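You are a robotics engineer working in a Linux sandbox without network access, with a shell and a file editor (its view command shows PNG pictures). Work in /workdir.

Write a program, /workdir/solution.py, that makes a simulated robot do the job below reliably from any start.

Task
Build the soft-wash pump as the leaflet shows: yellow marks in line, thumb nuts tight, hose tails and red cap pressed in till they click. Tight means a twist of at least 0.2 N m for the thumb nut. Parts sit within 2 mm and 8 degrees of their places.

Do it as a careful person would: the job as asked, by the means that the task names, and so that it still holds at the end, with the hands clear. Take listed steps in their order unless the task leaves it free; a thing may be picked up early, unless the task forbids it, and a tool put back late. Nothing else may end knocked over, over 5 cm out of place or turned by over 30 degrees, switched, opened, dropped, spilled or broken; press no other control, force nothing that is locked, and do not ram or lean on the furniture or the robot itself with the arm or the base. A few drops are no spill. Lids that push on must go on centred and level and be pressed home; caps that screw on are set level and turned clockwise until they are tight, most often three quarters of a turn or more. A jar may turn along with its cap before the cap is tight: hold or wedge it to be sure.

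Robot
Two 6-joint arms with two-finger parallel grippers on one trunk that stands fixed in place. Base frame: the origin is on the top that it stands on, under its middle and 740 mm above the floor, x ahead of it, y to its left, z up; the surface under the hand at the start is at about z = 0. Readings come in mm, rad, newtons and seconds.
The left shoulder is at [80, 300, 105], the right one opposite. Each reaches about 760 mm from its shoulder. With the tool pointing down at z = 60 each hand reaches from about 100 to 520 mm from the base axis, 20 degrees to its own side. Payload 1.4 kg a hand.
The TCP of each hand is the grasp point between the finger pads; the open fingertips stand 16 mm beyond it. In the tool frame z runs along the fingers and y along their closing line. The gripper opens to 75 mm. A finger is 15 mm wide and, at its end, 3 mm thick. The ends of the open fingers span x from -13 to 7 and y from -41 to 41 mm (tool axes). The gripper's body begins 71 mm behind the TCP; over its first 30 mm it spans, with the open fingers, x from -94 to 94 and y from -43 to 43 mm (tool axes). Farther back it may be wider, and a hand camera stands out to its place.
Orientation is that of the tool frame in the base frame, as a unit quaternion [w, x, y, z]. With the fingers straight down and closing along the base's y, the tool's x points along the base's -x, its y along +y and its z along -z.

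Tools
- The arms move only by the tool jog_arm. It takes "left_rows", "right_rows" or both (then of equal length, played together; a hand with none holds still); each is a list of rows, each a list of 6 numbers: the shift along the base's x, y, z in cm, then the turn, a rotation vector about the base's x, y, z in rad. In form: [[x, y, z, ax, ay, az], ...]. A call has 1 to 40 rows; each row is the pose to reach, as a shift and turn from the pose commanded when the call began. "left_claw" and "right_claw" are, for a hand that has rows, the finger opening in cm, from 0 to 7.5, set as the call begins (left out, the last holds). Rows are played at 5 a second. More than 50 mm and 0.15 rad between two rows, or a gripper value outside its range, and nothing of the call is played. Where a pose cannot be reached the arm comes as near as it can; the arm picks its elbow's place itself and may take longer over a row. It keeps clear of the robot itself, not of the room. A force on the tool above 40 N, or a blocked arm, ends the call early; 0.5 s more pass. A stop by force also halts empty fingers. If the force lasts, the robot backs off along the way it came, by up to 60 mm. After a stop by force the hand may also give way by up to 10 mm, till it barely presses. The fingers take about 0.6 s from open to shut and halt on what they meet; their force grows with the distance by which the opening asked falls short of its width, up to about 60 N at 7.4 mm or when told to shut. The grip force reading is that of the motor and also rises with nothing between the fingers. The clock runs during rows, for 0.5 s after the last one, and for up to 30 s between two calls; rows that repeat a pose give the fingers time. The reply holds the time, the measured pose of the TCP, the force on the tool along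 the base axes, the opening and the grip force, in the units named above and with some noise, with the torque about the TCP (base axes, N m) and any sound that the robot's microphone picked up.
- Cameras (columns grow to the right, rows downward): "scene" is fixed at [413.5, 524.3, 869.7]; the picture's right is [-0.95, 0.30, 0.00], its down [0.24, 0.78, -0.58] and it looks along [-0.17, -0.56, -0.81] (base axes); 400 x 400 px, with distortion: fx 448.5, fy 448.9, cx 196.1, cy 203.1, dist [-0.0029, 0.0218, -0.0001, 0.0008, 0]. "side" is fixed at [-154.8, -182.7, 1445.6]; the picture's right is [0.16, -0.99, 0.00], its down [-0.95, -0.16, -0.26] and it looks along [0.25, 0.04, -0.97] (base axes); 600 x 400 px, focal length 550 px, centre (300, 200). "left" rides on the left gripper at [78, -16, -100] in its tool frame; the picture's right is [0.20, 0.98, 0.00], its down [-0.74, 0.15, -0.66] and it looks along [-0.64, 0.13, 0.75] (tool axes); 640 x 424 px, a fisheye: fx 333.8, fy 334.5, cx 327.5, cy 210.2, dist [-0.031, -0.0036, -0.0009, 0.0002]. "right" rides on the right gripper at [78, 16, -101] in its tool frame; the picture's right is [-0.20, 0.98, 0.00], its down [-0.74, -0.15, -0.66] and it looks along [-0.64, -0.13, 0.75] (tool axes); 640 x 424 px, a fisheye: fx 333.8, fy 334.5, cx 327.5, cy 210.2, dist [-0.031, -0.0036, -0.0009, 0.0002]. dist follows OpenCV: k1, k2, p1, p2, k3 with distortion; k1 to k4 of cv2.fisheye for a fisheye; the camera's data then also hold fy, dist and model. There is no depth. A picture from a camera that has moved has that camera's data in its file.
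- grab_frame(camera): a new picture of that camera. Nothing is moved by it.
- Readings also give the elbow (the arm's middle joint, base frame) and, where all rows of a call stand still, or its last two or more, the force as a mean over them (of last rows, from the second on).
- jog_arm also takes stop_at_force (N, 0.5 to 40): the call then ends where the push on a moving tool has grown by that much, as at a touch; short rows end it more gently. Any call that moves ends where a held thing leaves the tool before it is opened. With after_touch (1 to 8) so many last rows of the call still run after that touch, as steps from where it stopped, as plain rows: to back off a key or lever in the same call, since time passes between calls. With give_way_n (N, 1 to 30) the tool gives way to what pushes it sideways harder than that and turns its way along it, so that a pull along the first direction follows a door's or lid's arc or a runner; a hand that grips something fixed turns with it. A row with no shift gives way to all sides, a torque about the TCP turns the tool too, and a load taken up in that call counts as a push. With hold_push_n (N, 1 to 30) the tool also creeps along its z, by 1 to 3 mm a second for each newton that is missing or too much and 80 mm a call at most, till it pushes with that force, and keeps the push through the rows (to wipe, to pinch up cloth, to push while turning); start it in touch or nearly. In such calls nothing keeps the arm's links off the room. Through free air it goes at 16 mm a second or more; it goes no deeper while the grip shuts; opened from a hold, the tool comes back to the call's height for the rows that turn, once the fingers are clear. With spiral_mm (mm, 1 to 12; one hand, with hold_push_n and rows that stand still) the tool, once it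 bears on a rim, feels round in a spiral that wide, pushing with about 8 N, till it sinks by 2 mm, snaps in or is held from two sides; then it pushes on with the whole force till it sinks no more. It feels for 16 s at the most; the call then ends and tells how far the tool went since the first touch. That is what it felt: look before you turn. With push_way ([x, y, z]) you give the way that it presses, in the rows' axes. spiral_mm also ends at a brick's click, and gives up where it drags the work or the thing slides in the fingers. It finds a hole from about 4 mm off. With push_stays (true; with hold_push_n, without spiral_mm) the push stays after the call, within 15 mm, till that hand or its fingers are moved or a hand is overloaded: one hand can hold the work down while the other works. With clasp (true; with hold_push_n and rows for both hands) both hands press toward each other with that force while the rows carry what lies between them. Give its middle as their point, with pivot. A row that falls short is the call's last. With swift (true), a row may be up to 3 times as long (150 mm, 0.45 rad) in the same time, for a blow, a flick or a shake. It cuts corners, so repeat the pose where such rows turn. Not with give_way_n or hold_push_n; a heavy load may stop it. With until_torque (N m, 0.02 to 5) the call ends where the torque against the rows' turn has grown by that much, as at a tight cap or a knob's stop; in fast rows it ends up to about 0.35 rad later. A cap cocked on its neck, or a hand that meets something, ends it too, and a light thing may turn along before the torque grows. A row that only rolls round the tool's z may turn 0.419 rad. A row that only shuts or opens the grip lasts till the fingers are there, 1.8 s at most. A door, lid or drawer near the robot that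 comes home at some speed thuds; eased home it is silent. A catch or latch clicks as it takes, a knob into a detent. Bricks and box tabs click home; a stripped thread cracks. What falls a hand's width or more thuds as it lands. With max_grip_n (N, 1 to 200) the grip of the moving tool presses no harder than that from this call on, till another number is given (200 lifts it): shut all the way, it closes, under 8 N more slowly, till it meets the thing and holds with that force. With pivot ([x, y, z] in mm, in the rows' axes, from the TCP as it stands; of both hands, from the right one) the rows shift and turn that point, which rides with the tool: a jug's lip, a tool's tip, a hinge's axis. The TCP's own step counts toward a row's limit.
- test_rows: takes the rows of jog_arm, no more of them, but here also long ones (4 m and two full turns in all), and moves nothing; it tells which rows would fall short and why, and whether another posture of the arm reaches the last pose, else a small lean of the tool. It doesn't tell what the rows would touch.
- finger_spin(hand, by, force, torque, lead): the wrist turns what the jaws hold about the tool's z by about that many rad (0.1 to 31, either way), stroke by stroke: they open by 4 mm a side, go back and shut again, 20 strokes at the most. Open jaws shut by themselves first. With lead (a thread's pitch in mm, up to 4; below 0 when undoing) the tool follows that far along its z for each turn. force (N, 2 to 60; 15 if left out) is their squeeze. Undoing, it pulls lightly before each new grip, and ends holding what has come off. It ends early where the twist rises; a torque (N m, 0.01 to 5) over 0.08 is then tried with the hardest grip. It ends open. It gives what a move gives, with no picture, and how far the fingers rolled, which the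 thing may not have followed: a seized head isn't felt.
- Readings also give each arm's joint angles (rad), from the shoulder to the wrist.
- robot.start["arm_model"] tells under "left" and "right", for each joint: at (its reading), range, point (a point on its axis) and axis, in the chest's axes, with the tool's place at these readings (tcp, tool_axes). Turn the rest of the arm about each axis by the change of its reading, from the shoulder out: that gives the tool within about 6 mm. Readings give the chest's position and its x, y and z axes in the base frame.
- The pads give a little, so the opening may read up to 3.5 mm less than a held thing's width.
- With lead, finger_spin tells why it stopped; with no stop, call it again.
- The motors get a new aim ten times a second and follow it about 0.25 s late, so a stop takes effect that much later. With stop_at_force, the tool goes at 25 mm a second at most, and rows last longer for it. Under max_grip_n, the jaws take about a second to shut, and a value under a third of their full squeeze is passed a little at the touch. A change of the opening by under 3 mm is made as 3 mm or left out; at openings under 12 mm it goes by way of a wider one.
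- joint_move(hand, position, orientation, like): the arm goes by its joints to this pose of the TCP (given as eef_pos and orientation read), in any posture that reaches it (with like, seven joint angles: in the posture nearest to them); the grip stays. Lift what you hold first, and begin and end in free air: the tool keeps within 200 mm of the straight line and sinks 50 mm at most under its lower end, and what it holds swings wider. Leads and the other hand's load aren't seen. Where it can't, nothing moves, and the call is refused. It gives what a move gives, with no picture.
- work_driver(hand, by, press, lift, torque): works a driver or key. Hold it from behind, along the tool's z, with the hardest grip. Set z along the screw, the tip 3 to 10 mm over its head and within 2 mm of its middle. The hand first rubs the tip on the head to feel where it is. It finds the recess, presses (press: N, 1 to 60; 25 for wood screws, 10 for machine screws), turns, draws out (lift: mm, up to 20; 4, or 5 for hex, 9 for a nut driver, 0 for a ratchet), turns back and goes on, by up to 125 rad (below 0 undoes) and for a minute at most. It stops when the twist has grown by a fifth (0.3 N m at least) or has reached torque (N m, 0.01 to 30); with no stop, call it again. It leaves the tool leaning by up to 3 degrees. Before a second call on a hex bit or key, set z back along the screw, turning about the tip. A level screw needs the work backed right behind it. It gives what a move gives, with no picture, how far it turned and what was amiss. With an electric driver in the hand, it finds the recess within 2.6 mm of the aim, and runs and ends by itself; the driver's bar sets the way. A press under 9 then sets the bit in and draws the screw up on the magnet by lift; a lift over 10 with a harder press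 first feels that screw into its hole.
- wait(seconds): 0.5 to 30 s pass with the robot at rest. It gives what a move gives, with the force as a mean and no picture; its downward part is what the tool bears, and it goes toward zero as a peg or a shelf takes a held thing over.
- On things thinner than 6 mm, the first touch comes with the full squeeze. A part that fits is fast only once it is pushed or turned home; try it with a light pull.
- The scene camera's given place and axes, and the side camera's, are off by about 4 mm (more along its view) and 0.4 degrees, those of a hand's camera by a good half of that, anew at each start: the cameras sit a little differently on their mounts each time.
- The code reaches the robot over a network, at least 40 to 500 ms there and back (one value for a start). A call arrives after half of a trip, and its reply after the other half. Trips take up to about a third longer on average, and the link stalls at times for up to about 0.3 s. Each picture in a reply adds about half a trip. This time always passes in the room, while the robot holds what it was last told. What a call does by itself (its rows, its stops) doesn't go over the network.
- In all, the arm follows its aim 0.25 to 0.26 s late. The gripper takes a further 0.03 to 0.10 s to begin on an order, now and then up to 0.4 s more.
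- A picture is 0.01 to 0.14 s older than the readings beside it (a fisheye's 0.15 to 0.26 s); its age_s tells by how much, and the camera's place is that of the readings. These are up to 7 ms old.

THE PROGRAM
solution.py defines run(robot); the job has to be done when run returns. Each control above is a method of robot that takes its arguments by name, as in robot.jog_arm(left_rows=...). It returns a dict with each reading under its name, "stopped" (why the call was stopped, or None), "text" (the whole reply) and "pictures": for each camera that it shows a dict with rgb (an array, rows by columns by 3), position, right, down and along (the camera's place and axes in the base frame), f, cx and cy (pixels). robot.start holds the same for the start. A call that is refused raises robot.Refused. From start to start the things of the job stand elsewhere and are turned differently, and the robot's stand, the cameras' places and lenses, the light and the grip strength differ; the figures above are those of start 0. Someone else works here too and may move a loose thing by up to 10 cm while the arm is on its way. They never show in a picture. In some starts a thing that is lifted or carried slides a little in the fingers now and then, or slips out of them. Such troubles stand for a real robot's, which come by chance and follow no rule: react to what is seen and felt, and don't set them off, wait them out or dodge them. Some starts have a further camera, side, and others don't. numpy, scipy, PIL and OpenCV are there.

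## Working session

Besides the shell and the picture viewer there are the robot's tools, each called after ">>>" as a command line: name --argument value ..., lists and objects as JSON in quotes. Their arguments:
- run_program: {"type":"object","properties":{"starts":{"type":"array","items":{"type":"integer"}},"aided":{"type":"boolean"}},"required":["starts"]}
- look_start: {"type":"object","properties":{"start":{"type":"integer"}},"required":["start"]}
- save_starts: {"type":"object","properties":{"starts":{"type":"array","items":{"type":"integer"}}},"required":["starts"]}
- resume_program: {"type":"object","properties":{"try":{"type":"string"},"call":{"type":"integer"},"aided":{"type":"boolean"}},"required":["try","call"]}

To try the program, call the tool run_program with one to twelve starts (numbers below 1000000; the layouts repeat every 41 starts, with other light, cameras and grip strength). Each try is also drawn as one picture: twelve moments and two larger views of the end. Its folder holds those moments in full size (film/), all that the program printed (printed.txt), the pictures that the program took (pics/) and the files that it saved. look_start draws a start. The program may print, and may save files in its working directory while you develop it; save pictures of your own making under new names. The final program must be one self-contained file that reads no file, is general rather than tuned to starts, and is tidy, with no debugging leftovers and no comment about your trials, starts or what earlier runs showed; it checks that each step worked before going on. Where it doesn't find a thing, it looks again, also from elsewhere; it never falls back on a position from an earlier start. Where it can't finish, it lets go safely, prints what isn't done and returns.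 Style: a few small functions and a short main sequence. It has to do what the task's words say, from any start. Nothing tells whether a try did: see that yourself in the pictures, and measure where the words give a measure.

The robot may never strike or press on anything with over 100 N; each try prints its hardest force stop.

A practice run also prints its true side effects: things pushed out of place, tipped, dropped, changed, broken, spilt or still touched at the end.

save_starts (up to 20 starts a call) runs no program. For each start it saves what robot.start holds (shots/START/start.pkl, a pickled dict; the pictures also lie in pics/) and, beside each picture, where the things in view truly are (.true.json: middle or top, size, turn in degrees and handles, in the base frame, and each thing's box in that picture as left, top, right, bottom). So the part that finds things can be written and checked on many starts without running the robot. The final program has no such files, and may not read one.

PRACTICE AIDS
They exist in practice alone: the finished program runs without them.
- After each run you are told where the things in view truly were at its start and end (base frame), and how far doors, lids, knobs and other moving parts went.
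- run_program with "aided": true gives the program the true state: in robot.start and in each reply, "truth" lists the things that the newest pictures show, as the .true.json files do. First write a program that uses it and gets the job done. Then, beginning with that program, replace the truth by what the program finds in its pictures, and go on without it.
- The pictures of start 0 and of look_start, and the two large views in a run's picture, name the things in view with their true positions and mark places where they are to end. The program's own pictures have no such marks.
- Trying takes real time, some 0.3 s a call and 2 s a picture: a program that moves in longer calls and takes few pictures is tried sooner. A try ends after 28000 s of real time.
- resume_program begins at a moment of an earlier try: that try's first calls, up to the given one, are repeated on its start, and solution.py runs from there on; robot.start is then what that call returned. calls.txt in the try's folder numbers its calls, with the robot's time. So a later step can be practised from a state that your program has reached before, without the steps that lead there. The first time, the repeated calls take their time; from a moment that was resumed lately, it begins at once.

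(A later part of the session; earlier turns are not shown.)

>>> run_program --starts '[331,364,301,302,303,305,306,307,308,310,311,312]'

```text
start 331: the program ran to its end; ended at 2865 s after 1213 calls; force stops 0; side effects: none; picture: runs/043_start331/film.png
truly, at the start (base frame, mm): cam bearing middle [292.0, -264.0, 6.0], turned 74.0 degrees; drive housing middle [138.0, 172.0, 10.0], turned -17.0 degrees; diaphragm plate middle [322.0, 451.0, 8.0], turned 81.0 degrees; diaphragm piston middle [410.0, -6.0, 8.0], turned -125.0 degrees; inlet valve middle [472.0, -126.0, 8.0], turned -131.0 degrees; diaphragm piston middle [145.0, -73.0, 8.0], turned -31.0 degrees; inlet valve middle [370.0, -308.0, 8.0], turned -7.0 degrees; diaphragm piston middle [249.0, 121.0, 8.0], turned 163.0 degrees; inlet valve middle [452.0, -21.0, 8.0], turned -102.0 degrees; valve plate middle [308.0, 248.0, 15.0], turned 100.0 degrees; outlet valve middle [93.0, -119.0, 8.0], turned -86.0 degrees; pump cover middle [546.0, 473.0, 22.0], turned 35.0 degrees; thumb nut middle [254.0, -141.0, 13.0], turned 107.0 degrees; thumb nut middle [455.0, 79.0, 13.0], turned -14.0 degrees; thumb nut middle [85.0, 8.0, 13.0], turned 137.0 degrees; hose tail middle [250.0, -32.0, 8.0], turned -145.0 degrees
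truly, at the end (base frame, mm): drive housing middle [355.0, 86.0, 112.0], turned -91.0 degrees; diaphragm plate middle [354.0, 85.0, 130.0], turned 29.0 degrees; diaphragm piston middle [367.0, 107.0, 127.0], turned 17.0 degrees; diaphragm piston middle [366.0, 64.0, 127.0], turned 143.0 degrees; valve plate middle [355.0, 86.0, 141.0], turned 29.0 degrees; outlet valve middle [355.0, 86.0, 158.0], turned 15.0 degrees; pump cover middle [355.0, 86.0, 168.0], turned -91.0 degrees; thumb nut middle [334.0, 123.0, 180.0], turned 142.0 degrees; thumb nut middle [333.0, 48.0, 180.0], turned 101.0 degrees; thumb nut middle [398.0, 84.0, 180.0], turned 161.0 degrees; hose tail middle [374.0, 117.0, 186.0], turned 120.0 degrees; hose tail middle [372.0, 53.0, 186.0], turned -107.0 degrees; pressure cap middle [355.0, 86.0, 194.0], turned -89.0 degrees
Trying again: the piston lies otherwise than was thought
Trying again: the piston lies otherwise than was thought
The pump is built.

start 364: the program ran to its end; ended at 3535 s after 1357 calls; force stops 0; side effects: none; picture: runs/043_start364/film.png
truly, at the start (base frame, mm): cam bearing middle [87.0, -20.0, 6.0], turned 16.0 degrees; drive housing middle [187.0, 580.0, 10.0], turned -103.0 degrees; diaphragm plate middle [130.0, 159.0, 8.0], turned 173.0 degrees; diaphragm piston middle [400.0, 125.0, 8.0], turned 131.0 degrees; inlet valve middle [213.0, 46.0, 8.0], turned -59.0 degrees; diaphragm piston middle [136.0, 45.0, 8.0], turned 6.0 degrees; inlet valve middle [471.0, -55.0, 8.0], turned 18.0 degrees; valve plate middle [325.0, 343.0, 15.0], turned -94.0 degrees; outlet valve middle [413.0, -81.0, 8.0], turned 1.0 degrees; pump cover middle [412.0, 533.0, 22.0], turned 7.0 degrees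; thumb nut middle [222.0, -165.0, 13.0], turned 21.0 degrees; thumb nut middle [287.0, -213.0, 13.0], turned 24.0 degrees; thumb nut middle [38.0, 100.0, 13.0], turned -110.0 degrees; hose tail middle [423.0, 196.0, 8.0], turned 138.0 degrees; hose tail middle [404.0, 23.0, 8.0], turned 119.0 degrees; pressure cap middle [483.0, -116.0, 12.0], turned 122.0 degrees
truly, at the end (base frame, mm): cam bearing middle [305.0, 186.0, 108.0], turned 91.0 degrees; drive housing middle [305.0, 186.0, 112.0], turned 150.0 degrees; diaphragm plate middle [305.0, 186.0, 130.0], turned 150.0 degrees; valve plate middle [305.0, 186.0, 141.0], turned -90.0 degrees; pump cover middle [305.0, 186.0, 168.0], turned -90.0 degrees; thumb nut middle [284.0, 223.0, 180.0], turned 92.0 degrees; thumb nut middle [348.0, 185.0, 180.0], turned -116.0 degrees; thumb nut middle [284.0, 148.0, 180.0], turned 124.0 degrees; hose tail middle [323.0, 154.0, 186.0], turned -110.0 degrees; hose tail middle [324.0, 218.0, 186.0], turned 121.0 degrees; pressure cap middle [305.0, 186.0, 194.0], turned 153.0 degrees; pump motor middle [305.0, 185.0, 90.0], turned -90.0 degrees
Trying again: the bearing is not where it was
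Trying again: the housing is not where it was
Trying again: the piston lies otherwise than was thought
Trying again: the piston lies otherwise than was thought
The pump is built.

start 301: the program ran to its end; ended at 2945 s after 1255 calls; force stops 0; side effects: none; picture: runs/043_start301/film.png
truly, at the start (base frame, mm): cam bearing middle [465.0, -177.0, 6.0], turned -76.0 degrees; drive housing middle [155.0, -48.0, 10.0], turned 31.0 degrees; diaphragm plate middle [113.0, 113.0, 8.0], turned 56.0 degrees; diaphragm piston middle [386.0, -466.0, 8.0], turned 78.0 degrees; inlet valve middle [256.0, 10.0, 8.0], turned 90.0 degrees; diaphragm piston middle [133.0, -324.0, 8.0], turned 39.0 degrees; inlet valve middle [348.0, -477.0, 8.0], turned 64.0 degrees; diaphragm piston middle [216.0, -150.0, 8.0], turned 36.0 degrees; inlet valve middle [236.0, -204.0, 8.0], turned 130.0 degrees; valve plate middle [440.0, 41.0, 15.0], turned -113.0 degrees; outlet valve middle [497.0, -303.0, 8.0], turned 87.0 degrees; pump cover middle [431.0, 230.0, 22.0], turned -3.0 degrees; thumb nut middle [474.0, -424.0, 13.0], turned 98.0 degrees; thumb nut middle [164.0, -209.0, 13.0], turned -168.0 degrees; thumb nut middle [457.0, -309.0, 13.0], turned 74.0 degrees; hose tail middle [524.0, -364.0, 8.0], turned -144.0 degrees
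truly, at the end (base frame, mm): cam bearing middle [355.0, -115.0, 108.0], turned -57.0 degrees; drive housing middle [354.0, -114.0, 112.0], turned 29.0 degrees; diaphragm plate middle [354.0, -115.0, 130.0], turned 29.0 degrees; inlet valve middle [366.0, -137.0, 148.0], turned 90.0 degrees; diaphragm piston middle [328.0, -114.0, 127.0], turned -170.0 degrees; diaphragm piston middle [366.0, -137.0, 127.0], turned 24.0 degrees; inlet valve middle [367.0, -94.0, 148.0], turned 147.0 degrees; valve plate middle [354.0, -115.0, 141.0], turned -91.0 degrees; outlet valve middle [354.0, -115.0, 158.0], turned 114.0 degrees; pump cover middle [354.0, -115.0, 168.0], turned -91.0 degrees; thumb nut middle [398.0, -116.0, 180.0], turned 131.0 degrees; thumb nut middle [334.0, -77.0, 180.0], turned 139.0 degrees; thumb nut middle [333.0, -152.0, 180.0], turned 95.0 degrees; hose tail middle [373.0, -83.0, 186.0], turned 56.0 degrees; hose tail middle [372.0, -147.0, 186.0], turned -45.0 degrees; pressure cap middle [354.0, -115.0, 194.0], turned 1.0 degrees
Trying again: the piston did not go in
Trying again: the piston is not where it was
The pump is built.

start 302: the program ran to its end; ended at 2617 s after 1106 calls; force stops 0; side effects: none; picture: runs/043_start302/film.png
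truly, at the start (base frame, mm): cam bearing middle [244.0, -108.0, 6.0], turned 157.0 degrees; drive housing middle [155.0, 175.0, 10.0], turned -180.0 degrees; diaphragm plate middle [158.0, 12.0, 8.0], turned -157.0 degrees; diaphragm piston middle [193.0, -149.0, 8.0], turned -93.0 degrees; inlet valve middle [442.0, 67.0, 8.0], turned 36.0 degrees; diaphragm piston middle [374.0, -387.0, 8.0], turned 17.0 degrees; inlet valve middle [477.0, -238.0, 8.0], turned 18.0 degrees; diaphragm piston middle [562.0, -311.0, 8.0], turned 84.0 degrees; inlet valve middle [566.0, -236.0, 8.0], turned -74.0 degrees; valve plate middle [370.0, 167.0, 15.0], turned -66.0 degrees; outlet valve middle [486.0, -337.0, 8.0], turned 39.0 degrees; pump cover middle [388.0, 392.0, 22.0], turned 162.0 degrees; thumb nut middle [433.0, -399.0, 13.0], turned -18.0 degrees; thumb nut middle [471.0, -99.0, 13.0], turned 55.0 degrees; thumb nut middle [184.0, -307.0, 13.0], turned 63.0 degrees; hose tail middle [461.0, -18.0, 8.0], turned 77.0 degrees
truly, at the end (base frame, mm): cam bearing middle [355.0, -14.0, 108.0], turned -178.0 degrees; drive housing middle [355.0, -14.0, 112.0], turned 151.0 degrees; diaphragm plate middle [355.0, -14.0, 130.0], turned 150.0 degrees; diaphragm piston middle [368.0, 8.0, 127.0], turned -84.0 degrees; inlet valve middle [367.0, 8.0, 148.0], turned -19.0 degrees; inlet valve middle [368.0, -35.0, 148.0], turned 101.0 degrees; inlet valve middle [330.0, -14.0, 148.0], turned -112.0 degrees; valve plate middle [355.0, -14.0, 141.0], turned -89.0 degrees; pump cover middle [355.0, -14.0, 168.0], turned -89.0 degrees; thumb nut middle [398.0, -14.0, 180.0], turned -151.0 degrees; thumb nut middle [334.0, -52.0, 180.0], turned -153.0 degrees; thumb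 nut middle [334.0, 22.0, 180.0], turned 102.0 degrees; hose tail middle [374.0, 18.0, 186.0], turned 81.0 degrees; hose tail middle [374.0, -46.0, 186.0], turned -106.0 degrees; pressure cap middle [355.0, -14.0, 194.0], turned -41.0 degrees
The pump is built.

start 303: the program ran to its end; ended at 2929 s after 1141 calls; force stops 0; side effects: none; picture: runs/043_start303/film.png
truly, at the start (base frame, mm): cam bearing middle [117.0, 196.0, 6.0], turned -45.0 degrees; drive housing middle [205.0, 345.0, 10.0], turned 3.0 degrees; diaphragm plate middle [314.0, 555.0, 8.0], turned -32.0 degrees; diaphragm piston middle [234.0, 165.0, 8.0], turned 29.0 degrees; inlet valve middle [188.0, -99.0, 8.0], turned -11.0 degrees; diaphragm piston middle [380.0, 284.0, 8.0], turned -78.0 degrees; inlet valve middle [489.0, 157.0, 8.0], turned -81.0 degrees; diaphragm piston middle [454.0, 196.0, 8.0], turned 45.0 degrees; inlet valve middle [469.0, -5.0, 8.0], turned 172.0 degrees; valve plate middle [433.0, 371.0, 15.0], turned -82.0 degrees; outlet valve middle [169.0, 59.0, 8.0], turned 32.0 degrees; pump cover middle [493.0, 524.0, 22.0], turned -146.0 degrees; thumb nut middle [377.0, 93.0, 13.0], turned 55.0 degrees; thumb nut middle [460.0, 95.0, 13.0], turned 63.0 degrees; thumb nut middle [250.0, -71.0, 13.0], turned -134.0 degrees; hose tail middle [469.0, -168.0, 8.0], turned -30.0 degrees
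truly, at the end (base frame, mm): drive housing middle [354.0, 186.0, 112.0], turned -91.0 degrees; diaphragm plate middle [354.0, 186.0, 130.0], turned -91.0 degrees; valve plate middle [354.0, 186.0, 141.0], turned -91.0 degrees; pump cover middle [355.0, 186.0, 168.0], turned -91.0 degrees; thumb nut middle [334.0, 223.0, 180.0], turned 149.0 degrees; thumb nut middle [398.0, 184.0, 180.0], turned 89.0 degrees; thumb nut middle [333.0, 148.0, 180.0], turned 151.0 degrees; hose tail middle [373.0, 153.0, 186.0], turned -119.0 degrees; hose tail middle [374.0, 217.0, 186.0], turned 75.0 degrees; pressure cap middle [355.0, 186.0, 194.0], turned 88.0 degrees; pump motor middle [355.0, 185.0, 90.0], turned -91.0 degrees
Trying again: the inlet was missed
The pump is built.

start 305: the program ran to its end; ended at 3188 s after 1239 calls; force stops 0; side effects: none; picture: runs/043_start305/film.png
truly, at the start (base frame, mm): cam bearing middle [206.0, 256.0, 6.0], turned 97.0 degrees; drive housing middle [255.0, 372.0, 10.0], turned -73.0 degrees; diaphragm plate middle [247.0, 544.0, 8.0], turned -73.0 degrees; diaphragm piston middle [465.0, 113.0, 8.0], turned 74.0 degrees; inlet valve middle [481.0, -100.0, 8.0], turned -79.0 degrees; diaphragm piston middle [139.0, 40.0, 8.0], turned 130.0 degrees; inlet valve middle [133.0, 114.0, 8.0], turned -172.0 degrees; diaphragm piston middle [497.0, 56.0, 8.0], turned 176.0 degrees; inlet valve middle [427.0, 94.0, 8.0], turned -74.0 degrees; valve plate middle [416.0, 351.0, 15.0], turned -118.0 degrees; outlet valve middle [343.0, 79.0, 8.0], turned 68.0 degrees; pump cover middle [499.0, 559.0, 22.0], turned -16.0 degrees; thumb nut middle [558.0, -143.0, 13.0], turned -3.0 degrees; thumb nut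 middle [481.0, -29.0, 13.0], turned -160.0 degrees; thumb nut middle [247.0, -178.0, 13.0], turned -109.0 degrees; hose tail middle [466.0, 188.0, 8.0], turned 164.0 degrees
truly, at the end (base frame, mm): cam bearing middle [355.0, 185.0, 108.0], turned -3.0 degrees; drive housing middle [354.0, 185.0, 112.0], turned -91.0 degrees; diaphragm plate middle [354.0, 185.0, 130.0], turned -91.0 degrees; diaphragm piston middle [366.0, 164.0, 127.0], turned 40.0 degrees; inlet valve middle [330.0, 187.0, 148.0], turned -56.0 degrees; diaphragm piston middle [367.0, 208.0, 127.0], turned -155.0 degrees; inlet valve middle [368.0, 208.0, 148.0], turned -109.0 degrees; diaphragm piston middle [330.0, 187.0, 127.0], turned 171.0 degrees; inlet valve middle [367.0, 164.0, 148.0], turned -136.0 degrees; valve plate middle [355.0, 186.0, 141.0], turned -91.0 degrees; outlet valve middle [355.0, 186.0, 158.0], turned 55.0 degrees; pump cover middle [355.0, 186.0, 168.0], turned -91.0 degrees; thumb nut middle [333.0, 148.0, 180.0], turned 104.0 degrees; thumb nut middle [398.0, 184.0, 180.0], turned -179.0 degrees; thumb nut middle [334.0, 223.0, 180.0], turned -172.0 degrees; hose tail middle [374.0, 217.0, 186.0], turned 103.0 degrees
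The pump is built.

start 306: the program ran to its end; ended at 3434 s after 1282 calls; force stops 0; side effects: none; picture: runs/043_start306/film.png
truly, at the start (base frame, mm): cam bearing middle [375.0, -7.0, 6.0], turned -116.0 degrees; drive housing middle [231.0, 92.0, 10.0], turned -1.0 degrees; diaphragm plate middle [282.0, 412.0, 8.0], turned -8.0 degrees; diaphragm piston middle [114.0, 106.0, 8.0], turned -82.0 degrees; inlet valve middle [315.0, 8.0, 8.0], turned 79.0 degrees; diaphragm piston middle [278.0, 244.0, 8.0], turned 107.0 degrees; inlet valve middle [293.0, -9.0, 8.0], turned -170.0 degrees; diaphragm piston middle [207.0, -190.0, 8.0], turned -151.0 degrees; inlet valve middle [482.0, 24.0, 8.0], turned -47.0 degrees; valve plate middle [432.0, 232.0, 15.0], turned 151.0 degrees; outlet valve middle [165.0, -209.0, 8.0], turned 15.0 degrees; pump cover middle [441.0, 417.0, 22.0], turned 166.0 degrees; thumb nut middle [307.0, -297.0, 13.0], turned 109.0 degrees; thumb nut middle [101.0, -101.0, 13.0], turned 119.0 degrees; thumb nut middle [472.0, 114.0, 13.0], turned -95.0 degrees; hose tail middle [467.0, -21.0, 8.0], turned -175.0 degrees
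truly, at the end (base frame, mm): drive housing middle [355.0, 86.0, 112.0], turned 29.0 degrees; diaphragm plate middle [355.0, 86.0, 130.0], turned -91.0 degrees; diaphragm piston middle [368.0, 108.0, 127.0], turned -123.0 degrees; inlet valve middle [330.0, 87.0, 148.0], turned 10.0 degrees; diaphragm piston middle [330.0, 87.0, 127.0], turned 96.0 degrees; inlet valve middle [367.0, 64.0, 148.0], turned 17.0 degrees; diaphragm piston middle [366.0, 64.0, 127.0], turned -120.0 degrees; valve plate middle [355.0, 86.0, 141.0], turned 149.0 degrees; outlet valve middle [355.0, 86.0, 158.0], turned 66.0 degrees; pump cover middle [355.0, 86.0, 168.0], turned -91.0 degrees; thumb nut middle [334.0, 123.0, 180.0], turned 161.0 degrees; thumb nut middle [398.0, 84.0, 180.0], turned 170.0 degrees; thumb nut middle [333.0, 48.0, 180.0], turned 82.0 degrees; hose tail middle [374.0, 117.0, 186.0], turned 104.0 degrees; hose tail middle [372.0, 53.0, 186.0], turned -69.0 degrees; pressure cap middle [355.0, 86.0, 194.0], turned 83.0 degrees
Trying again: the inlet lies otherwise than was thought
The pump is built.

start 307: the program ran to its end; ended at 2908 s after 1228 calls; force stops 0; side effects: none; picture: runs/043_start307/film.png
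truly, at the start (base frame, mm): cam bearing middle [279.0, 176.0, 6.0], turned 41.0 degrees; drive housing middle [150.0, 17.0, 10.0], turned -51.0 degrees; diaphragm plate middle [220.0, 339.0, 8.0], turned -146.0 degrees; diaphragm piston middle [510.0, -272.0, 8.0], turned -78.0 degrees; inlet valve middle [264.0, -364.0, 8.0], turned 67.0 degrees; diaphragm piston middle [453.0, -39.0, 8.0], turned 141.0 degrees; inlet valve middle [432.0, 79.0, 8.0], turned -97.0 degrees; diaphragm piston middle [369.0, -433.0, 8.0], turned 74.0 degrees; inlet valve middle [132.0, -175.0, 8.0], turned 68.0 degrees; valve plate middle [379.0, 181.0, 15.0], turned 170.0 degrees; outlet valve middle [446.0, 33.0, 8.0], turned 175.0 degrees; pump cover middle [431.0, 377.0, 22.0], turned -52.0 degrees; thumb nut middle [252.0, -142.0, 13.0], turned -17.0 degrees; thumb nut middle [228.0, -216.0, 13.0], turned -64.0 degrees; thumb nut middle [177.0, -98.0, 13.0], turned 66.0 degrees; hose tail middle [478.0, -89.0, 8.0], turned 166.0 degrees
truly, at the end (base frame, mm): cam bearing middle [355.0, -15.0, 108.0], turned 19.0 degrees; drive housing middle [354.0, -14.0, 112.0], turned 29.0 degrees; diaphragm plate middle [354.0, -14.0, 130.0], turned 149.0 degrees; diaphragm piston middle [367.0, 7.0, 127.0], turned 160.0 degrees; inlet valve middle [367.0, 6.0, 148.0], turned -59.0 degrees; inlet valve middle [366.0, -37.0, 148.0], turned 108.0 degrees; valve plate middle [354.0, -15.0, 141.0], turned 149.0 degrees; outlet valve middle [354.0, -15.0, 158.0], turned -140.0 degrees; pump cover middle [354.0, -15.0, 168.0], turned -91.0 degrees; thumb nut middle [333.0, -52.0, 180.0], turned 158.0 degrees; thumb nut middle [334.0, 23.0, 180.0], turned 171.0 degrees; thumb nut middle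 [398.0, -16.0, 180.0], turned 49.0 degrees; hose tail middle [373.0, 16.0, 186.0], turned 80.0 degrees; hose tail middle [372.0, -48.0, 186.0], turned -87.0 degrees; pressure cap middle [354.0, -15.0, 194.0], turned 115.0 degrees
Trying again: the piston is not where it was
Trying again: the cap did not go in
The pump is built.

start 308: the program ran to its end; ended at 2571 s after 1094 calls; force stops 0; side effects: none; picture: runs/043_start308/film.png
truly, at the start (base frame, mm): cam bearing middle [458.0, -22.0, 6.0], turned -82.0 degrees; drive housing middle [208.0, 308.0, 10.0], turned -114.0 degrees; diaphragm plate middle [377.0, 571.0, 8.0], turned -152.0 degrees; diaphragm piston middle [459.0, -148.0, 8.0], turned -109.0 degrees; inlet valve middle [146.0, -16.0, 8.0], turned 150.0 degrees; diaphragm piston middle [145.0, 209.0, 8.0], turned -156.0 degrees; inlet valve middle [249.0, 67.0, 8.0], turned -123.0 degrees; diaphragm piston middle [471.0, 219.0, 8.0], turned -46.0 degrees; inlet valve middle [477.0, -105.0, 8.0], turned -127.0 degrees; valve plate middle [420.0, 325.0, 15.0], turned -84.0 degrees; outlet valve middle [349.0, 86.0, 8.0], turned -94.0 degrees; pump cover middle [547.0, 557.0, 22.0], turned -65.0 degrees; thumb nut middle [193.0, 56.0, 13.0], turned 110.0 degrees; thumb nut middle [458.0, 104.0, 13.0], turned -81.0 degrees; thumb nut middle [219.0, -11.0, 13.0], turned 113.0 degrees; hose tail middle [401.0, -170.0, 8.0], turned 157.0 degrees
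truly, at the end (base frame, mm): drive housing middle [354.0, 186.0, 112.0], turned 150.0 degrees; diaphragm plate middle [354.0, 186.0, 130.0], turned 150.0 degrees; diaphragm piston middle [367.0, 208.0, 127.0], turned -18.0 degrees; inlet valve middle [367.0, 208.0, 148.0], turned -42.0 degrees; diaphragm piston middle [329.0, 186.0, 127.0], turned -28.0 degrees; valve plate middle [354.0, 186.0, 141.0], turned -90.0 degrees; pump cover middle [354.0, 186.0, 168.0], turned -90.0 degrees; thumb nut middle [333.0, 222.0, 180.0], turned 98.0 degrees; thumb nut middle [398.0, 185.0, 180.0], turned 24.0 degrees; thumb nut middle [333.0, 148.0, 180.0], turned -112.0 degrees; hose tail middle [373.0, 218.0, 186.0], turned 100.0 degrees; hose tail middle [373.0, 154.0, 186.0], turned -89.0 degrees; pressure cap middle [354.0, 186.0, 194.0], turned 156.0 degrees; pump motor middle [355.0, 185.0, 90.0], turned -90.0 degrees
The pump is built.

start 310: the program ran to its end; ended at 3372 s after 1356 calls; force stops 0; side effects: none; picture: runs/043_start310/film.png
truly, at the start (base frame, mm): cam bearing middle [395.0, 94.0, 6.0], turned -160.0 degrees; drive housing middle [187.0, 296.0, 10.0], turned -1.0 degrees; diaphragm plate middle [333.0, 539.0, 8.0], turned 8.0 degrees; diaphragm piston middle [477.0, 143.0, 8.0], turned -71.0 degrees; inlet valve middle [474.0, 32.0, 8.0], turned -67.0 degrees; diaphragm piston middle [463.0, -89.0, 8.0], turned 168.0 degrees; inlet valve middle [248.0, 114.0, 8.0], turned -158.0 degrees; diaphragm piston middle [177.0, 129.0, 8.0], turned 67.0 degrees; inlet valve middle [180.0, 217.0, 8.0], turned 71.0 degrees; valve plate middle [408.0, 362.0, 15.0], turned -162.0 degrees; outlet valve middle [156.0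, 57.0, 8.0], turned -15.0 degrees; pump cover middle [537.0, 503.0, 22.0], turned -10.0 degrees; thumb nut middle [403.0, -142.0, 13.0], turned 120.0 degrees; thumb nut middle [448.0, 204.0, 13.0], turned -9.0 degrees; thumb nut middle [164.0, -41.0, 13.0], turned 33.0 degrees; hose tail middle [228.0, 183.0, 8.0], turned -108.0 degrees
truly, at the end (base frame, mm): cam bearing middle [355.0, 185.0, 108.0], turned 165.0 degrees; drive housing middle [355.0, 186.0, 112.0], turned -91.0 degrees; diaphragm plate middle [355.0, 186.0, 130.0], turned -91.0 degrees; diaphragm piston middle [330.0, 187.0, 127.0], turned -114.0 degrees; inlet valve middle [329.0, 187.0, 148.0], turned -57.0 degrees; diaphragm piston middle [366.0, 164.0, 127.0], turned 147.0 degrees; inlet valve middle [366.0, 164.0, 148.0], turned -155.0 degrees; diaphragm piston middle [368.0, 208.0, 127.0], turned 136.0 degrees; inlet valve middle [367.0, 207.0, 148.0], turned 74.0 degrees; valve plate middle [354.0, 185.0, 141.0], turned 149.0 degrees; outlet valve middle [354.0, 186.0, 158.0], turned 25.0 degrees; pump cover middle [354.0, 185.0, 168.0], turned -91.0 degrees; thumb nut middle [398.0, 184.0, 180.0], turned -179.0 degrees; thumb nut middle [334.0, 223.0, 180.0], turned 171.0 degrees; thumb nut middle [333.0, 148.0, 180.0], turned -27.0 degrees; hose tail middle [372.0, 153.0, 186.0], turned -58.0 degrees
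Trying again: the inlet did not go in
Trying again: the nut is not where it was
Trying again: the cap is not where it was
The pump is built.

start 311: the program ran to its end; ended at 2963 s after 1290 calls; force stops 0; side effects: none; picture: runs/043_start311/film.png
truly, at the start (base frame, mm): cam bearing middle [152.0, -84.0, 6.0], turned 5.0 degrees; drive housing middle [148.0, 139.0, 10.0], turned 122.0 degrees; diaphragm plate middle [289.0, 424.0, 8.0], turned -37.0 degrees; diaphragm piston middle [296.0, -282.0, 8.0], turned 115.0 degrees; inlet valve middle [381.0, -266.0, 8.0], turned 99.0 degrees; diaphragm piston middle [232.0, -173.0, 8.0], turned 15.0 degrees; inlet valve middle [475.0, -14.0, 8.0], turned -55.0 degrees; diaphragm piston middle [466.0, 110.0, 8.0], turned -32.0 degrees; inlet valve middle [204.0, -120.0, 8.0], turned 126.0 degrees; valve plate middle [418.0, 233.0, 15.0], turned -75.0 degrees; outlet valve middle [259.0, 54.0, 8.0], turned -167.0 degrees; pump cover middle [548.0, 387.0, 22.0], turned -8.0 degrees; thumb nut middle [361.0, -13.0, 13.0], turned -59.0 degrees; thumb nut middle [189.0, -3.0, 13.0], turned -112.0 degrees; thumb nut middle [475.0, 62.0, 13.0], turned -149.0 degrees; hose tail middle [176.0, -193.0, 8.0], turned -7.0 degrees
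truly, at the end (base frame, mm): cam bearing middle [355.0, 85.0, 108.0], turned 19.0 degrees; drive housing middle [355.0, 86.0, 112.0], turned 149.0 degrees; diaphragm plate middle [355.0, 86.0, 130.0], turned -91.0 degrees; diaphragm piston middle [366.0, 64.0, 127.0], turned 144.0 degrees; inlet valve middle [366.0, 64.0, 148.0], turned 171.0 degrees; diaphragm piston middle [368.0, 108.0, 127.0], turned 54.0 degrees; diaphragm piston middle [330.0, 87.0, 127.0], turned -12.0 degrees; inlet valve middle [330.0, 87.0, 148.0], turned 175.0 degrees; valve plate middle [355.0, 86.0, 141.0], turned -91.0 degrees; outlet valve middle [355.0, 86.0, 158.0], turned -136.0 degrees; pump cover middle [355.0, 86.0, 168.0], turned -91.0 degrees; thumb nut middle [334.0, 123.0, 180.0], turned 54.0 degrees; thumb nut middle [398.0, 84.0, 180.0], turned 12.0 degrees; thumb nut middle [333.0, 48.0, 180.0], turned 68.0 degrees; hose tail middle [372.0, 53.0, 186.0], turned -107.0 degrees; hose tail middle [374.0, 117.0, 186.0], turned 118.0 degrees
Trying again: the tail was missed
Trying again: the tail did not go in
The pump is built.

start 312: the program ran to its end; ended at 3135 s after 1244 calls; force stops 0; side effects: none; picture: runs/043_start312/film.png
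truly, at the start (base frame, mm): cam bearing middle [293.0, -187.0, 6.0], turned 17.0 degrees; drive housing middle [288.0, 326.0, 10.0], turned -78.0 degrees; diaphragm plate middle [341.0, 488.0, 8.0], turned 84.0 degrees; diaphragm piston middle [183.0, 311.0, 8.0], turned -122.0 degrees; diaphragm piston middle [543.0, -76.0, 8.0], turned -98.0 degrees; inlet valve middle [359.0, -165.0, 8.0], turned -161.0 degrees; diaphragm piston middle [246.0, -61.0, 8.0], turned 62.0 degrees; inlet valve middle [139.0, 94.0, 8.0], turned 30.0 degrees; valve plate middle [449.0, 331.0, 15.0], turned 79.0 degrees; outlet valve middle [250.0, 106.0, 8.0], turned 122.0 degrees; pump cover middle [563.0, 520.0, 22.0], turned -157.0 degrees; thumb nut middle [485.0, 126.0, 13.0], turned 61.0 degrees; thumb nut middle [479.0, 70.0, 13.0], turned -81.0 degrees; thumb nut middle [493.0, 181.0, 13.0], turned -1.0 degrees; hose tail middle [273.0, 230.0, 8.0], turned 152.0 degrees; hose tail middle [432.0, 120.0, 8.0], turned 90.0 degrees
truly, at the end (base frame, mm): drive housing middle [355.0, 186.0, 112.0], turned -91.0 degrees; diaphragm plate middle [355.0, 186.0, 130.0], turned 29.0 degrees; diaphragm piston middle [368.0, 208.0, 127.0], turned -65.0 degrees; valve plate middle [354.0, 186.0, 141.0], turned 29.0 degrees; pump cover middle [355.0, 186.0, 168.0], turned -91.0 degrees; thumb nut middle [334.0, 223.0, 180.0], turned 0.0 degrees; thumb nut middle [398.0, 184.0, 180.0], turned 50.0 degrees; thumb nut middle [333.0, 148.0, 180.0], turned -93.0 degrees; hose tail middle [373.0, 153.0, 186.0], turned -117.0 degrees; hose tail middle [374.0, 217.0, 186.0], turned 79.0 degrees; pressure cap middle [355.0, 186.0, 194.0], turned 116.0 degrees; pump motor middle [355.0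, 185.0, 90.0], turned -91.0 degrees
Trying again: the nut is not where it was
Trying again: the nut is not where it was
Trying again: the nut is not where it was
The pump is built.
```

```bash
cd /workdir; grep -h gentle runs/043_*/notes.txt | awk '{print $3}' | sort -n | awk '{a[NR]=$1} END{print NR, a[1],a[2],a[3],a[4],a[int(NR*.05)],a[int(NR*.5)],a[int(NR*.95)],a[NR-2],a[NR-1],a[NR]}'; grep -h " gap " runs/043_*/notes.txt | awk '{print $5}' | sort -n | awk '{a[NR]=$1} END{print NR, a[1],a[2],a[3],a[4],a[int(NR*.05)],a[int(NR*.5)],a[int(NR*.95)],a[NR]}'
cat > tr.sh <<'EOF'
#!/bin/bash
# tr.sh RUN pattern lines : notes from the last PLAN before the trouble
awk -v p="$2" '/PLAN/{buf=""} {buf=buf"\n"$0} $0~"TROUBLE.*"p{print buf; exit}' runs/$1/notes.txt | grep -v "miss \|stops so\|guesses\|CHECKPOINT\| pump \| part \|best tool" | sed 's/  */ /g' | cut -c1-${4:-130} | head -${3:-50}
EOF
chmod +x tr.sh; ./tr.sh 043_start301 "did not go"; ./tr.sh 043_start307 "did not go"
```

```text
251 -15.40 -1.40 -1.20 -1.00 -0.90 -0.40 0.00 1.40 1.50 1.60
252 0.00 0.10 42.90 43.50 46.90 52.50 58.40 59.20

c244 PLAN piston right [ 144.1 -326. 7.8] None
c250 FLIP 1.27
c250 #65 INSPECT piston piston [ 1.1 -0.8 -1.1] 0.00 0.99 1.00
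c250 #65 locate piston [-0. 0. -0.5 -0.1 0.3 -0. ] sh 0.99/77
c253 #66 locate piston [ 0.1 -0.3 -1.1 -0. 0.1 -0.1] sh 0.62/154
c257 #67 locate piston [ 0.9 -0.3 -0.2 -0.2 0.2 0.3] sh 0.59/232
c258 gentle -0.70
c259 gap 16.50 17.80 47.30 1.00
c261 #68 held [-0.2 -0.4 -0.1 -0.1 0.2 -0.1] sh 0.82/51 sh 0.82/51
c265 #69 held [ 0.1 -0.1 -0. -0.2 -0. -0.1] sh 0.87/52 sh 0.87/52
c265 #69 OFFSET piston [ 0.2 -1.9 55.7] [ -1. 0.8 -140.8] step [ 0. 0. 0. -0. -0. -0.] [1.4 2.1 0.7]
c267 WATCH 32 [4.5 3.7 3.7]
c274 #70 OFFSET piston [0.1 0.2 7.3] [ 0.1 -1.4 -140.4] step [ 0.2 -0.6 4.9 0.1 0.1 -0. ] [-0.5 -0.9 -0.6]
c275 peck [-1.2 0.3 -2.1] 2.50 [2.1 2.6 3.6]
c276 peck [-0.5 -0.6 -2.2] 4 [0.1 3.4 5.1]
c277 peck [-0.4 -0.6 -2.6] 4 [-1.3 3.2 4.4]
c280 #72 OFFSET piston [ 0.4 0.5 -1.8] [ 0.5 0.8 -140.1] step [-0.1 -0.2 -0.1 0. 0. 0. ] [1. 1. 4.]
c284 #74 OFFSET piston [ 1. 0.1 -1.8] [ 1.6 -0.6 -140.2] step [-0. -0. -0.1 -0. 0. -0. ] [-1.3 2.6 5.3]
c288 #76 OFFSET piston [ 1. -0.3 -1.6] [ 2.3 -0.7 -140.1] step [-0. 0. -0.1 -0. 0. -0. ] [-0.7 1.4 4.3]
c294 #78 OFFSET piston [-1.6 0.6 4.1] [ 1. 0.6 -140.2] step [-0.1 -0.1 -0.2 -0.1 0.1 0. ] [-0.1 -0.4 -1. ]
c295 peck [-0.8 1.5 0.7] 2.50 [-0.5 -1. 1.6]
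c296 peck [-0.5 -0.6 -2.2] 4 [-3.5 -2.4 0.4]
c297 peck [ 1.1 -0.9 -2.1] 4 [-2.1 -0.3 1.5]
c298 peck [ 1.6 -0.9 -2.2] 4 [-2.2 0.7 3.6]
c299 peck [ 2. -0.9 -2.1] 4 [-3.3 -2.8 1.8]
c304 #80 OFFSET piston [-0.2 0.1 6.3] [ -0.9 0.7 -140.1] step [ 0. -0. -0. -0. 0. 0.] [ 0.5 -0.4 -1. ]
c305 peck [-1. 0.1 -2. ] 2.50 [-0.2 0.9 1.6]
c306 peck [-0.7 -0.2 -2.5] 4 [-1.3 -1.9 3.6]
c307 peck [-0.5 0. -2.5] 4 [-2.5 -2.1 2.4]
c308 peck [-0.5 0.5 -2.5] 4 [-2.6 -3.2 3.2]
c309 peck [ 0.1 0.9 -2.2] 4 [-1.8 -2.7 2.5]
c315 #82 OFFSET piston [0.7 0.4 5.2] [ -0.6 -1.3 -140.1] step [ 0.1 -0.1 0.8 0. 0. -0. ] [-0.4 0. -0.6]
c316 peck [-1.5 -0.3 -1.5] 2.50 [0.7 2. 1.8]
c317 peck [-1.4 0.8 -2.3] 4 [ 0.7 -0.8 3.6]
c318 peck [-1.6 1. -2.2] 4 [-0.1 -1.4 2.4]
c319 peck [-1.4 1.3 -2.2] 4 [-0.4 -2.6 2.9]
c320 peck [-1.7 1.5 -2.1] 4 [-1.1 -4.5 1.9]
c326 #84 OFFSET piston [1.2 0.4 6.5] [ 1.1 -0.1 -140.1] step [-0.1 0. -0.3 -0. 0. 0. ] [ 0.9 0.2 -0.6]
c326 TROUBLE the piston did not go in

c916 PLAN cap right [ 66.1 -106.8 11.7] None
c921 #198 INSPECT cap cap [1.7 4.8 0. ] 0.00 0.61 0.97
c921 #198 locate cap [-0.1 0.1 -0.3 0.1 0.1 -0.1] sh 0.60/92
c924 #199 locate cap [ 1.5 -2.7 2.9 -2.3 -0.8 -0.6] sh 0.53/184
c926 #200 locate cap [ 0.1 -0.4 -0. -0.7 -0.2 -0.6] sh 0.54/276
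c927 gentle -0.20
c928 gap 30.40 31.60 53.80 0.96
c930 #201 held [-0. 0.8 -0. -0. 0.1 0. ] sh 0.68/56 sh 0.66/56
c933 #202 held [ 0.1 -0.1 -0.1 -0.1 -0. 0. ] sh 0.70/56 sh 0.70/56
c933 #202 OFFSET cap [-0.3 0.7 4.5] [ -0.5 -0.1 -88.3] step [-0.1 -0.1 0. 0. -0. 0. ] [0.2 0.3 0.3]
c935 WATCH 124 [10.2 10. 9.6]
c942 #203 OFFSET cap [-1.5 -0.5 7. ] [ 0.2 0.2 -88.4] step [-0.1 0.1 -0. -0.1 0.1 0. ] [1.4 0.7 0.4]
c943 peck [ 0.3 -0.5 1.5] 2.50 [-2.3 -2.1 0.2]
c944 peck [ 0.4 -0.8 1.3] 4.00 [1. 2.1 6.4]
c945 peck [ 0.6 -1.2 1. ] 5.50 [-2.2 -2.1 2.5]
c946 peck [ 0.8 -1.4 0.9] 5.50 [-1.6 -0.4 6. ]
c947 peck [ 0.6 -1.6 0.9] 5.50 [-1. 1.3 6.4]
c952 #205 OFFSET cap [-0.1 0.7 7. ] [ 0.2 0.1 -88.4] step [ 0.1 0.2 -0.1 -0. 0.1 0. ] [0.9 1.4 0.2]
c953 peck [-0.3 1.2 1.2] 2.50 [1.7 0.8 5.7]
c954 peck [ 0.8 -0. 1.1] 4.00 [-0.1 0.1 3.9]
c955 peck [ 1.1 -0.1 0.9] 4 [-2.5 -2.1 3.1]
c956 peck [ 1.3 -0.1 1. ] 4 [-4. -1.5 2.1]
c957 peck [ 1.4 -0.1 0.8] 4 [-3.7 -1.9 3.1]
c962 #207 OFFSET cap [ 0.8 -0.7 4.4] [ -0. 0.1 -88.4] step [-0. -0.1 0. -0. -0. -0. ] [-0.4 -0.4 0. ]
c963 peck [1. 0.6 1.4] 2.50 [-1.7 -1.4 1.3]
c964 peck [0.7 1.1 1. ] 4.00 [-3.2 -2.5 1.5]
c965 peck [0.2 1.2 1.1] 4 [-2.3 -1.7 3.7]
c966 peck [0.8 0.9 1. ] 4 [-2.3 -2.2 2.1]
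c967 peck [0.3 1.3 1. ] 4 [-1.3 -1.9 2.7]
c972 #209 OFFSET cap [ 0.5 -0.2 4.9] [ 0.2 0. -88.5] step [ 0.1 0.1 -0.1 -0. 0. 0. ] [ 0. -0.1 0.1]
c973 peck [0.3 0.7 1.1] 2.50 [-3.3 -2.9 -1.6]
c974 peck [-0.5 1.4 1. ] 4 [-0.4 -1.1 5.7]
c975 peck [-0.6 1.8 1.1] 4 [2.9 1. 8.1]
c976 peck [-0.5 1.9 1. ] 4 [ 1. -0.6 5.9]
c977 peck [-0.9 2.2 1. ] 4 [-0.2 -2. 3.9]
c982 #211 OFFSET cap [ 0.5 -0.7 3.1] [ -0.4 -0.1 -88.5] step [ 0. -0.1 0. -0. 0. -0. ] [-0.6 -1.5 -0.7]
c982 TROUBLE the cap did not go in
```

```bash
cd /workdir && python3 show.py 043_start301 69-75 78 79 -c 130 -s 2.4 -n 5; cp v/a.png v/b.png; python3 show.py 043_start307 202-206 -c 150 -s 2.1 -n 5; python3 -c "
import cv2,numpy as np
a,b=cv2.imread('v/b.png'),cv2.imread('v/a.png'); w=min(a.shape[1],b.shape[1]); cv2.imwrite('v/a.png',np.vstack([a[:,:w],b[:,:w]]))"; ./tr.sh 043_start310 "did not go" 40; ./tr.sh 043_start311 "did not go" 40
```

```text
c432 PLAN inlet left [481.6 24. 8. ] None
c438 #113 INSPECT inlet inlet [-3. 0.2 -2.6] 0.00 0.79 0.92
c438 #113 locate inlet [ 0.1 -0.1 -0.9 -0.1 -0.5 -0.1] sh 0.77/71
c441 #114 locate inlet [ 0.8 -0.2 -0.5 -0.4 -0.5 -0.5] sh 0.68/145
c445 #115 locate inlet [-0.1 0. 0.2 -0.2 0.3 -1.4] sh 0.65/219
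c446 gentle -0.20
c447 gap 14.40 15.40 52.70 0.81
c449 #116 held [-1.1 0.8 -0.7 0. 0.7 -0. ] sh 0.40/45 sh 0.63/43
c454 #117 held [-0.4 0. -0.2 0.2 0.2 -0.1] sh 0.56/43 sh 0.56/43
c454 #117 OFFSET inlet [ 1.3 0.9 38.5] [ 0.3 -0.1 50.1] step [ 0. 0. 0. -0. -0. -0.] [ 0.2 1. -1.3]
c456 WATCH 64 [3.4 3.3 3.1]
c463 #118 OFFSET inlet [4.6 3.2 2. ] [-0.5 -0.3 50.6] step [ 4.6 2.9 -2.5 -0.3 -0.3 0. ] [-0.7 0.7 -1.5]
c464 peck [-0.9 0.2 -1. ] 2.50 [-0.5 0.7 3.9]
c465 peck [-0.9 -0.8 -0.9] 4 [-2.5 1.8 2. ]
c466 peck [-0.6 -1. -1. ] 4 [-1.6 1.4 3.4]
c467 peck [-0.4 -1.6 -0.9] 4 [-2.7 1.3 2.2]
c468 peck [-0.4 -2.7 -1.1] 4 [-2.6 1.7 2.3]
c473 #120 OFFSET inlet [0.5 0.1 5.2] [-0.2 -0. 50.6] step [ 0.4 -0.3 -0.2 -0.3 -0.1 -0. ] [-1. 0.7 -0.5]
c474 peck [-0.9 0.1 -1. ] 2.50 [ 0.8 -0.1 3.1]
c475 peck [-0.6 -0.2 -1. ] 4 [-1.8 1.2 3.1]
c476 peck [ 0.1 -0.4 -0.9] 4 [-3.1 0.6 3. ]
c477 peck [ 0.4 -0.6 -0.9] 4 [-3.1 -0.5 2.9]
c478 peck [ 1.4 -1.1 -1.1] 4 [-4. 0. 4.5]
c483 #122 OFFSET inlet [0.4 0.2 5.2] [-0.2 0.2 50.4] step [ 0.4 -0. -0.1 -0.4 -0.1 0. ] [ 1.1 -0.1 0.1]
c484 peck [-1. 0.7 -1. ] 2.50 [ 1.2 -1. 4.5]
c485 peck [ 0.2 1.7 -1. ] 4 [ 1.7 -2.4 5.7]
c486 peck [ 0.7 1.3 -1.3] 4 [-2.8 -1.3 3.7]
c487 peck [ 1.2 1.2 -1.2] 4 [ 0.7 -2. 6.7]
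c488 peck [ 2.2 1.2 -1.1] 4 [-2. -1.8 5.5]
c494 #124 OFFSET inlet [0.4 0. 5.2] [-0.3 -0.1 50.3] step [ 0.6 0.2 -0.3 -0.3 -0.2 0. ] [-0.7 0.6 -1.5]
c495 peck [-0.5 -0.1 -1.1] 2.50 [ 1.9 -0.9 4.6]
c496 peck [-0.5 1. -1.5] 4 [-0.8 0.1 3.1]
c497 peck [-0.1 1.1 -1.5] 4 [ 2.9 -1.7 6.5]
c498 peck [ 0.7 1.7 -1.4] 4 [ 2.5 -1.6 4.8]
c499 peck [ 0.6 1.4 -1.5] 4 [ 3.3 -2.3 5.4]
c504 #126 OFFSET inlet [ 1. -0.3 5.4] [-0.4 -0.1 50.2] step [-0.2 -0.1 -0.1 -0.2 -0.2 0. ] [-0.4 -0.2 -0.8]
c504 TROUBLE the inlet did not go in

c1095 PLAN tail left [ 285. -270. 8.4] None
c1101 #233 INSPECT tail tail [ 2.3 1.1 -2.2] 0.91 0.59 0.98
c1101 #233 locate tail [-0. -0.1 -0.7 0.7 0. 0. ] sh 0.61/142
c1104 #234 locate tail [ 0.5 -0.1 -0.6 0.2 0. -0.3] sh 0.57/280
c1110 #235 locate tail [ 0.1 -3.8 -1.4 -0.3 -0. 0.7] sh 0.46/413
c1116 #236 locate tail [1.1 0.5 0.2 0.1 0. 2.3] sh 0.49/407
c1117 gentle -0.20
c1118 gap 15.50 16.50 49.70 1.54
c1120 #237 held [-0.5 -0.2 -0.3 -0.2 0.3 -0.2] sh 0.48/97 sh 0.49/98
c1126 #238 held [-0.1 0.1 -0.2 0.3 -0.3 0.4] sh 0.57/99 sh 0.64/99
c1126 #238 OFFSET tail [-0.7 -1.4 9.3] [ 1. 0.2 -78.7] step [-0.1 0.1 0. 0.2 0.1 0. ] [1.1 0.5 0.5]
c1128 WATCH 207 [11.1 10.9 10.2]
c1135 #239 OFFSET tail [-1. 2.4 5.4] [ -0.3 0.1 -78.8] step [ 0.5 1.2 2.7 -0. 0.1 -0. ] [0.6 1.1 0.3]
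c1136 peck [-0.4 -0.1 -5.1] 2.50 [-0.8 1.3 0.7]
c1139 #241 OFFSET tail [ 0.2 0.9 -4.3] [ -0.7 -0.8 -78.5] step [-0.1 0.4 0.5 0. 0.1 -0. ] [3.4 7. 5.2]
c1143 #243 OFFSET tail [ 0.2 1. -4.2] [ -0.4 -1.6 -77.5] step [ 0. 0.1 -0. 0.1 0.1 -0. ] [0.3 3. 4.2]
c1147 #245 OFFSET tail [-0. 1. -4.2] [ -0.5 -1.5 -76.7] step [-0.1 0. 0. 0.1 0.1 -0. ] [0.6 4. 3.3]
c1153 #247 OFFSET tail [0.9 0.4 4.5] [ -0.3 0.3 -78.5] step [ 0. -0.1 -0.2 0. 0.1 -0. ] [ 0.8 0.3 -0.7]
c1154 peck [-0. 1.2 -0.7] 2.50 [-1.8 -0.3 1.6]
c1155 peck [-0.2 1. -5.5] 4 [-4.2 -2.1 -0.9]
c1158 #249 OFFSET tail [-0.1 1. -4.2] [ -1.1 -0.8 -78.1] step [-0.1 0.2 0.3 0. 0.1 -0. ] [1.8 3.3 4.1]
c1162 #251 OFFSET tail [-0. 1.1 -4.1] [ 0.5 -1.5 -77.7] step [ 0.1 0.1 -0.1 0.1 0. -0. ] [-2.6 0.5 1.9]
c1167 #253 OFFSET tail [-0.1 1.1 -4.2] [ -0.7 -1.8 -77.1] step [-0.1 -0. -0.1 0.1 0. -0. ] [-5.4 -0.1 0.3]
c1173 #255 OFFSET tail [-2. -0.1 6.8] [ -0. 0.4 -78.8] step [-0.1 -0.2 -0. -0.1 0. -0. ] [ 1.1 1.4 -0.2]
c1174 peck [0. 0.7 0.3] 2.50 [-0.4 -0.9 2.5]
c1175 peck [ 0.4 1.4 -0.2] 4 [-2.8 -1.1 2.7]
c1176 peck [ 0.8 1.3 -0.3] 4 [-0.7 -3.3 3.6]
c1177 peck [ 1.1 2.8 -5.3] 4 [-3.8 -1.4 2.2]
c1180 #257 OFFSET tail [-0.1 1. -4.2] [ -0.9 -1.5 -78.3] step [ 0.1 0.2 0. 0.1 0.1 -0. ] [0. 3.7 3. ]
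c1184 #259 OFFSET tail [-0. 1.1 -4.2] [ -0.3 -1.1 -78. ] step [ 0. 0. -0.1 0.1 0.1 -0. ] [-4.1 0.2 2.1]
c1188 #261 OFFSET tail [-0.2 1. -4.1] [ 0.1 -1.5 -77.3] step [-0.2 0. 0.1 0.1 -0. -0. ] [-3.1 -0.3 1.8]
c1194 #263 OFFSET tail [1.5 0.8 4.2] [ 0.5 0.1 -78.7] step [ 0. -0. -0.1 0.1 -0. -0. ] [1.7 1.2 0.3]
c1195 peck [-0.4 0. -0. ] 2.50 [0. 2.3 2.6]
c1196 peck [ 0.2 2.7 -5.3] 4 [ 1.2 -0.9 1.9]
c1199 #265 OFFSET tail [-0.2 1.1 -4.2] [ -0.7 -1.3 -78.4] step [ 0.1 0.1 0.1 0. 0.1 -0. ] [-1.8 0.2 1. ]
c1203 #267 OFFSET tail [-0.2 1.1 -4.1] [ 0. -1.8 -78. ] step [-0. 0. -0. 0.1 -0. -0. ] [-1.8 1. 3. ]
c1208 #269 OFFSET tail [-0.2 1.1 -4.1] [ -1. -1.8 -77.3] step [ 0. 0.1 0.1 0.1 0. -0. ] [-1.5 0.9 2. ]
c1214 #271 OFFSET tail [-1.1 0.2 4.8] [ -0.2 0.4 -78.8] step [ 0. -0.2 0.1 -0.1 -0. -0. ] [ 0.2 0.8 -0.7]
c1214 TROUBLE the tail did not go in
```

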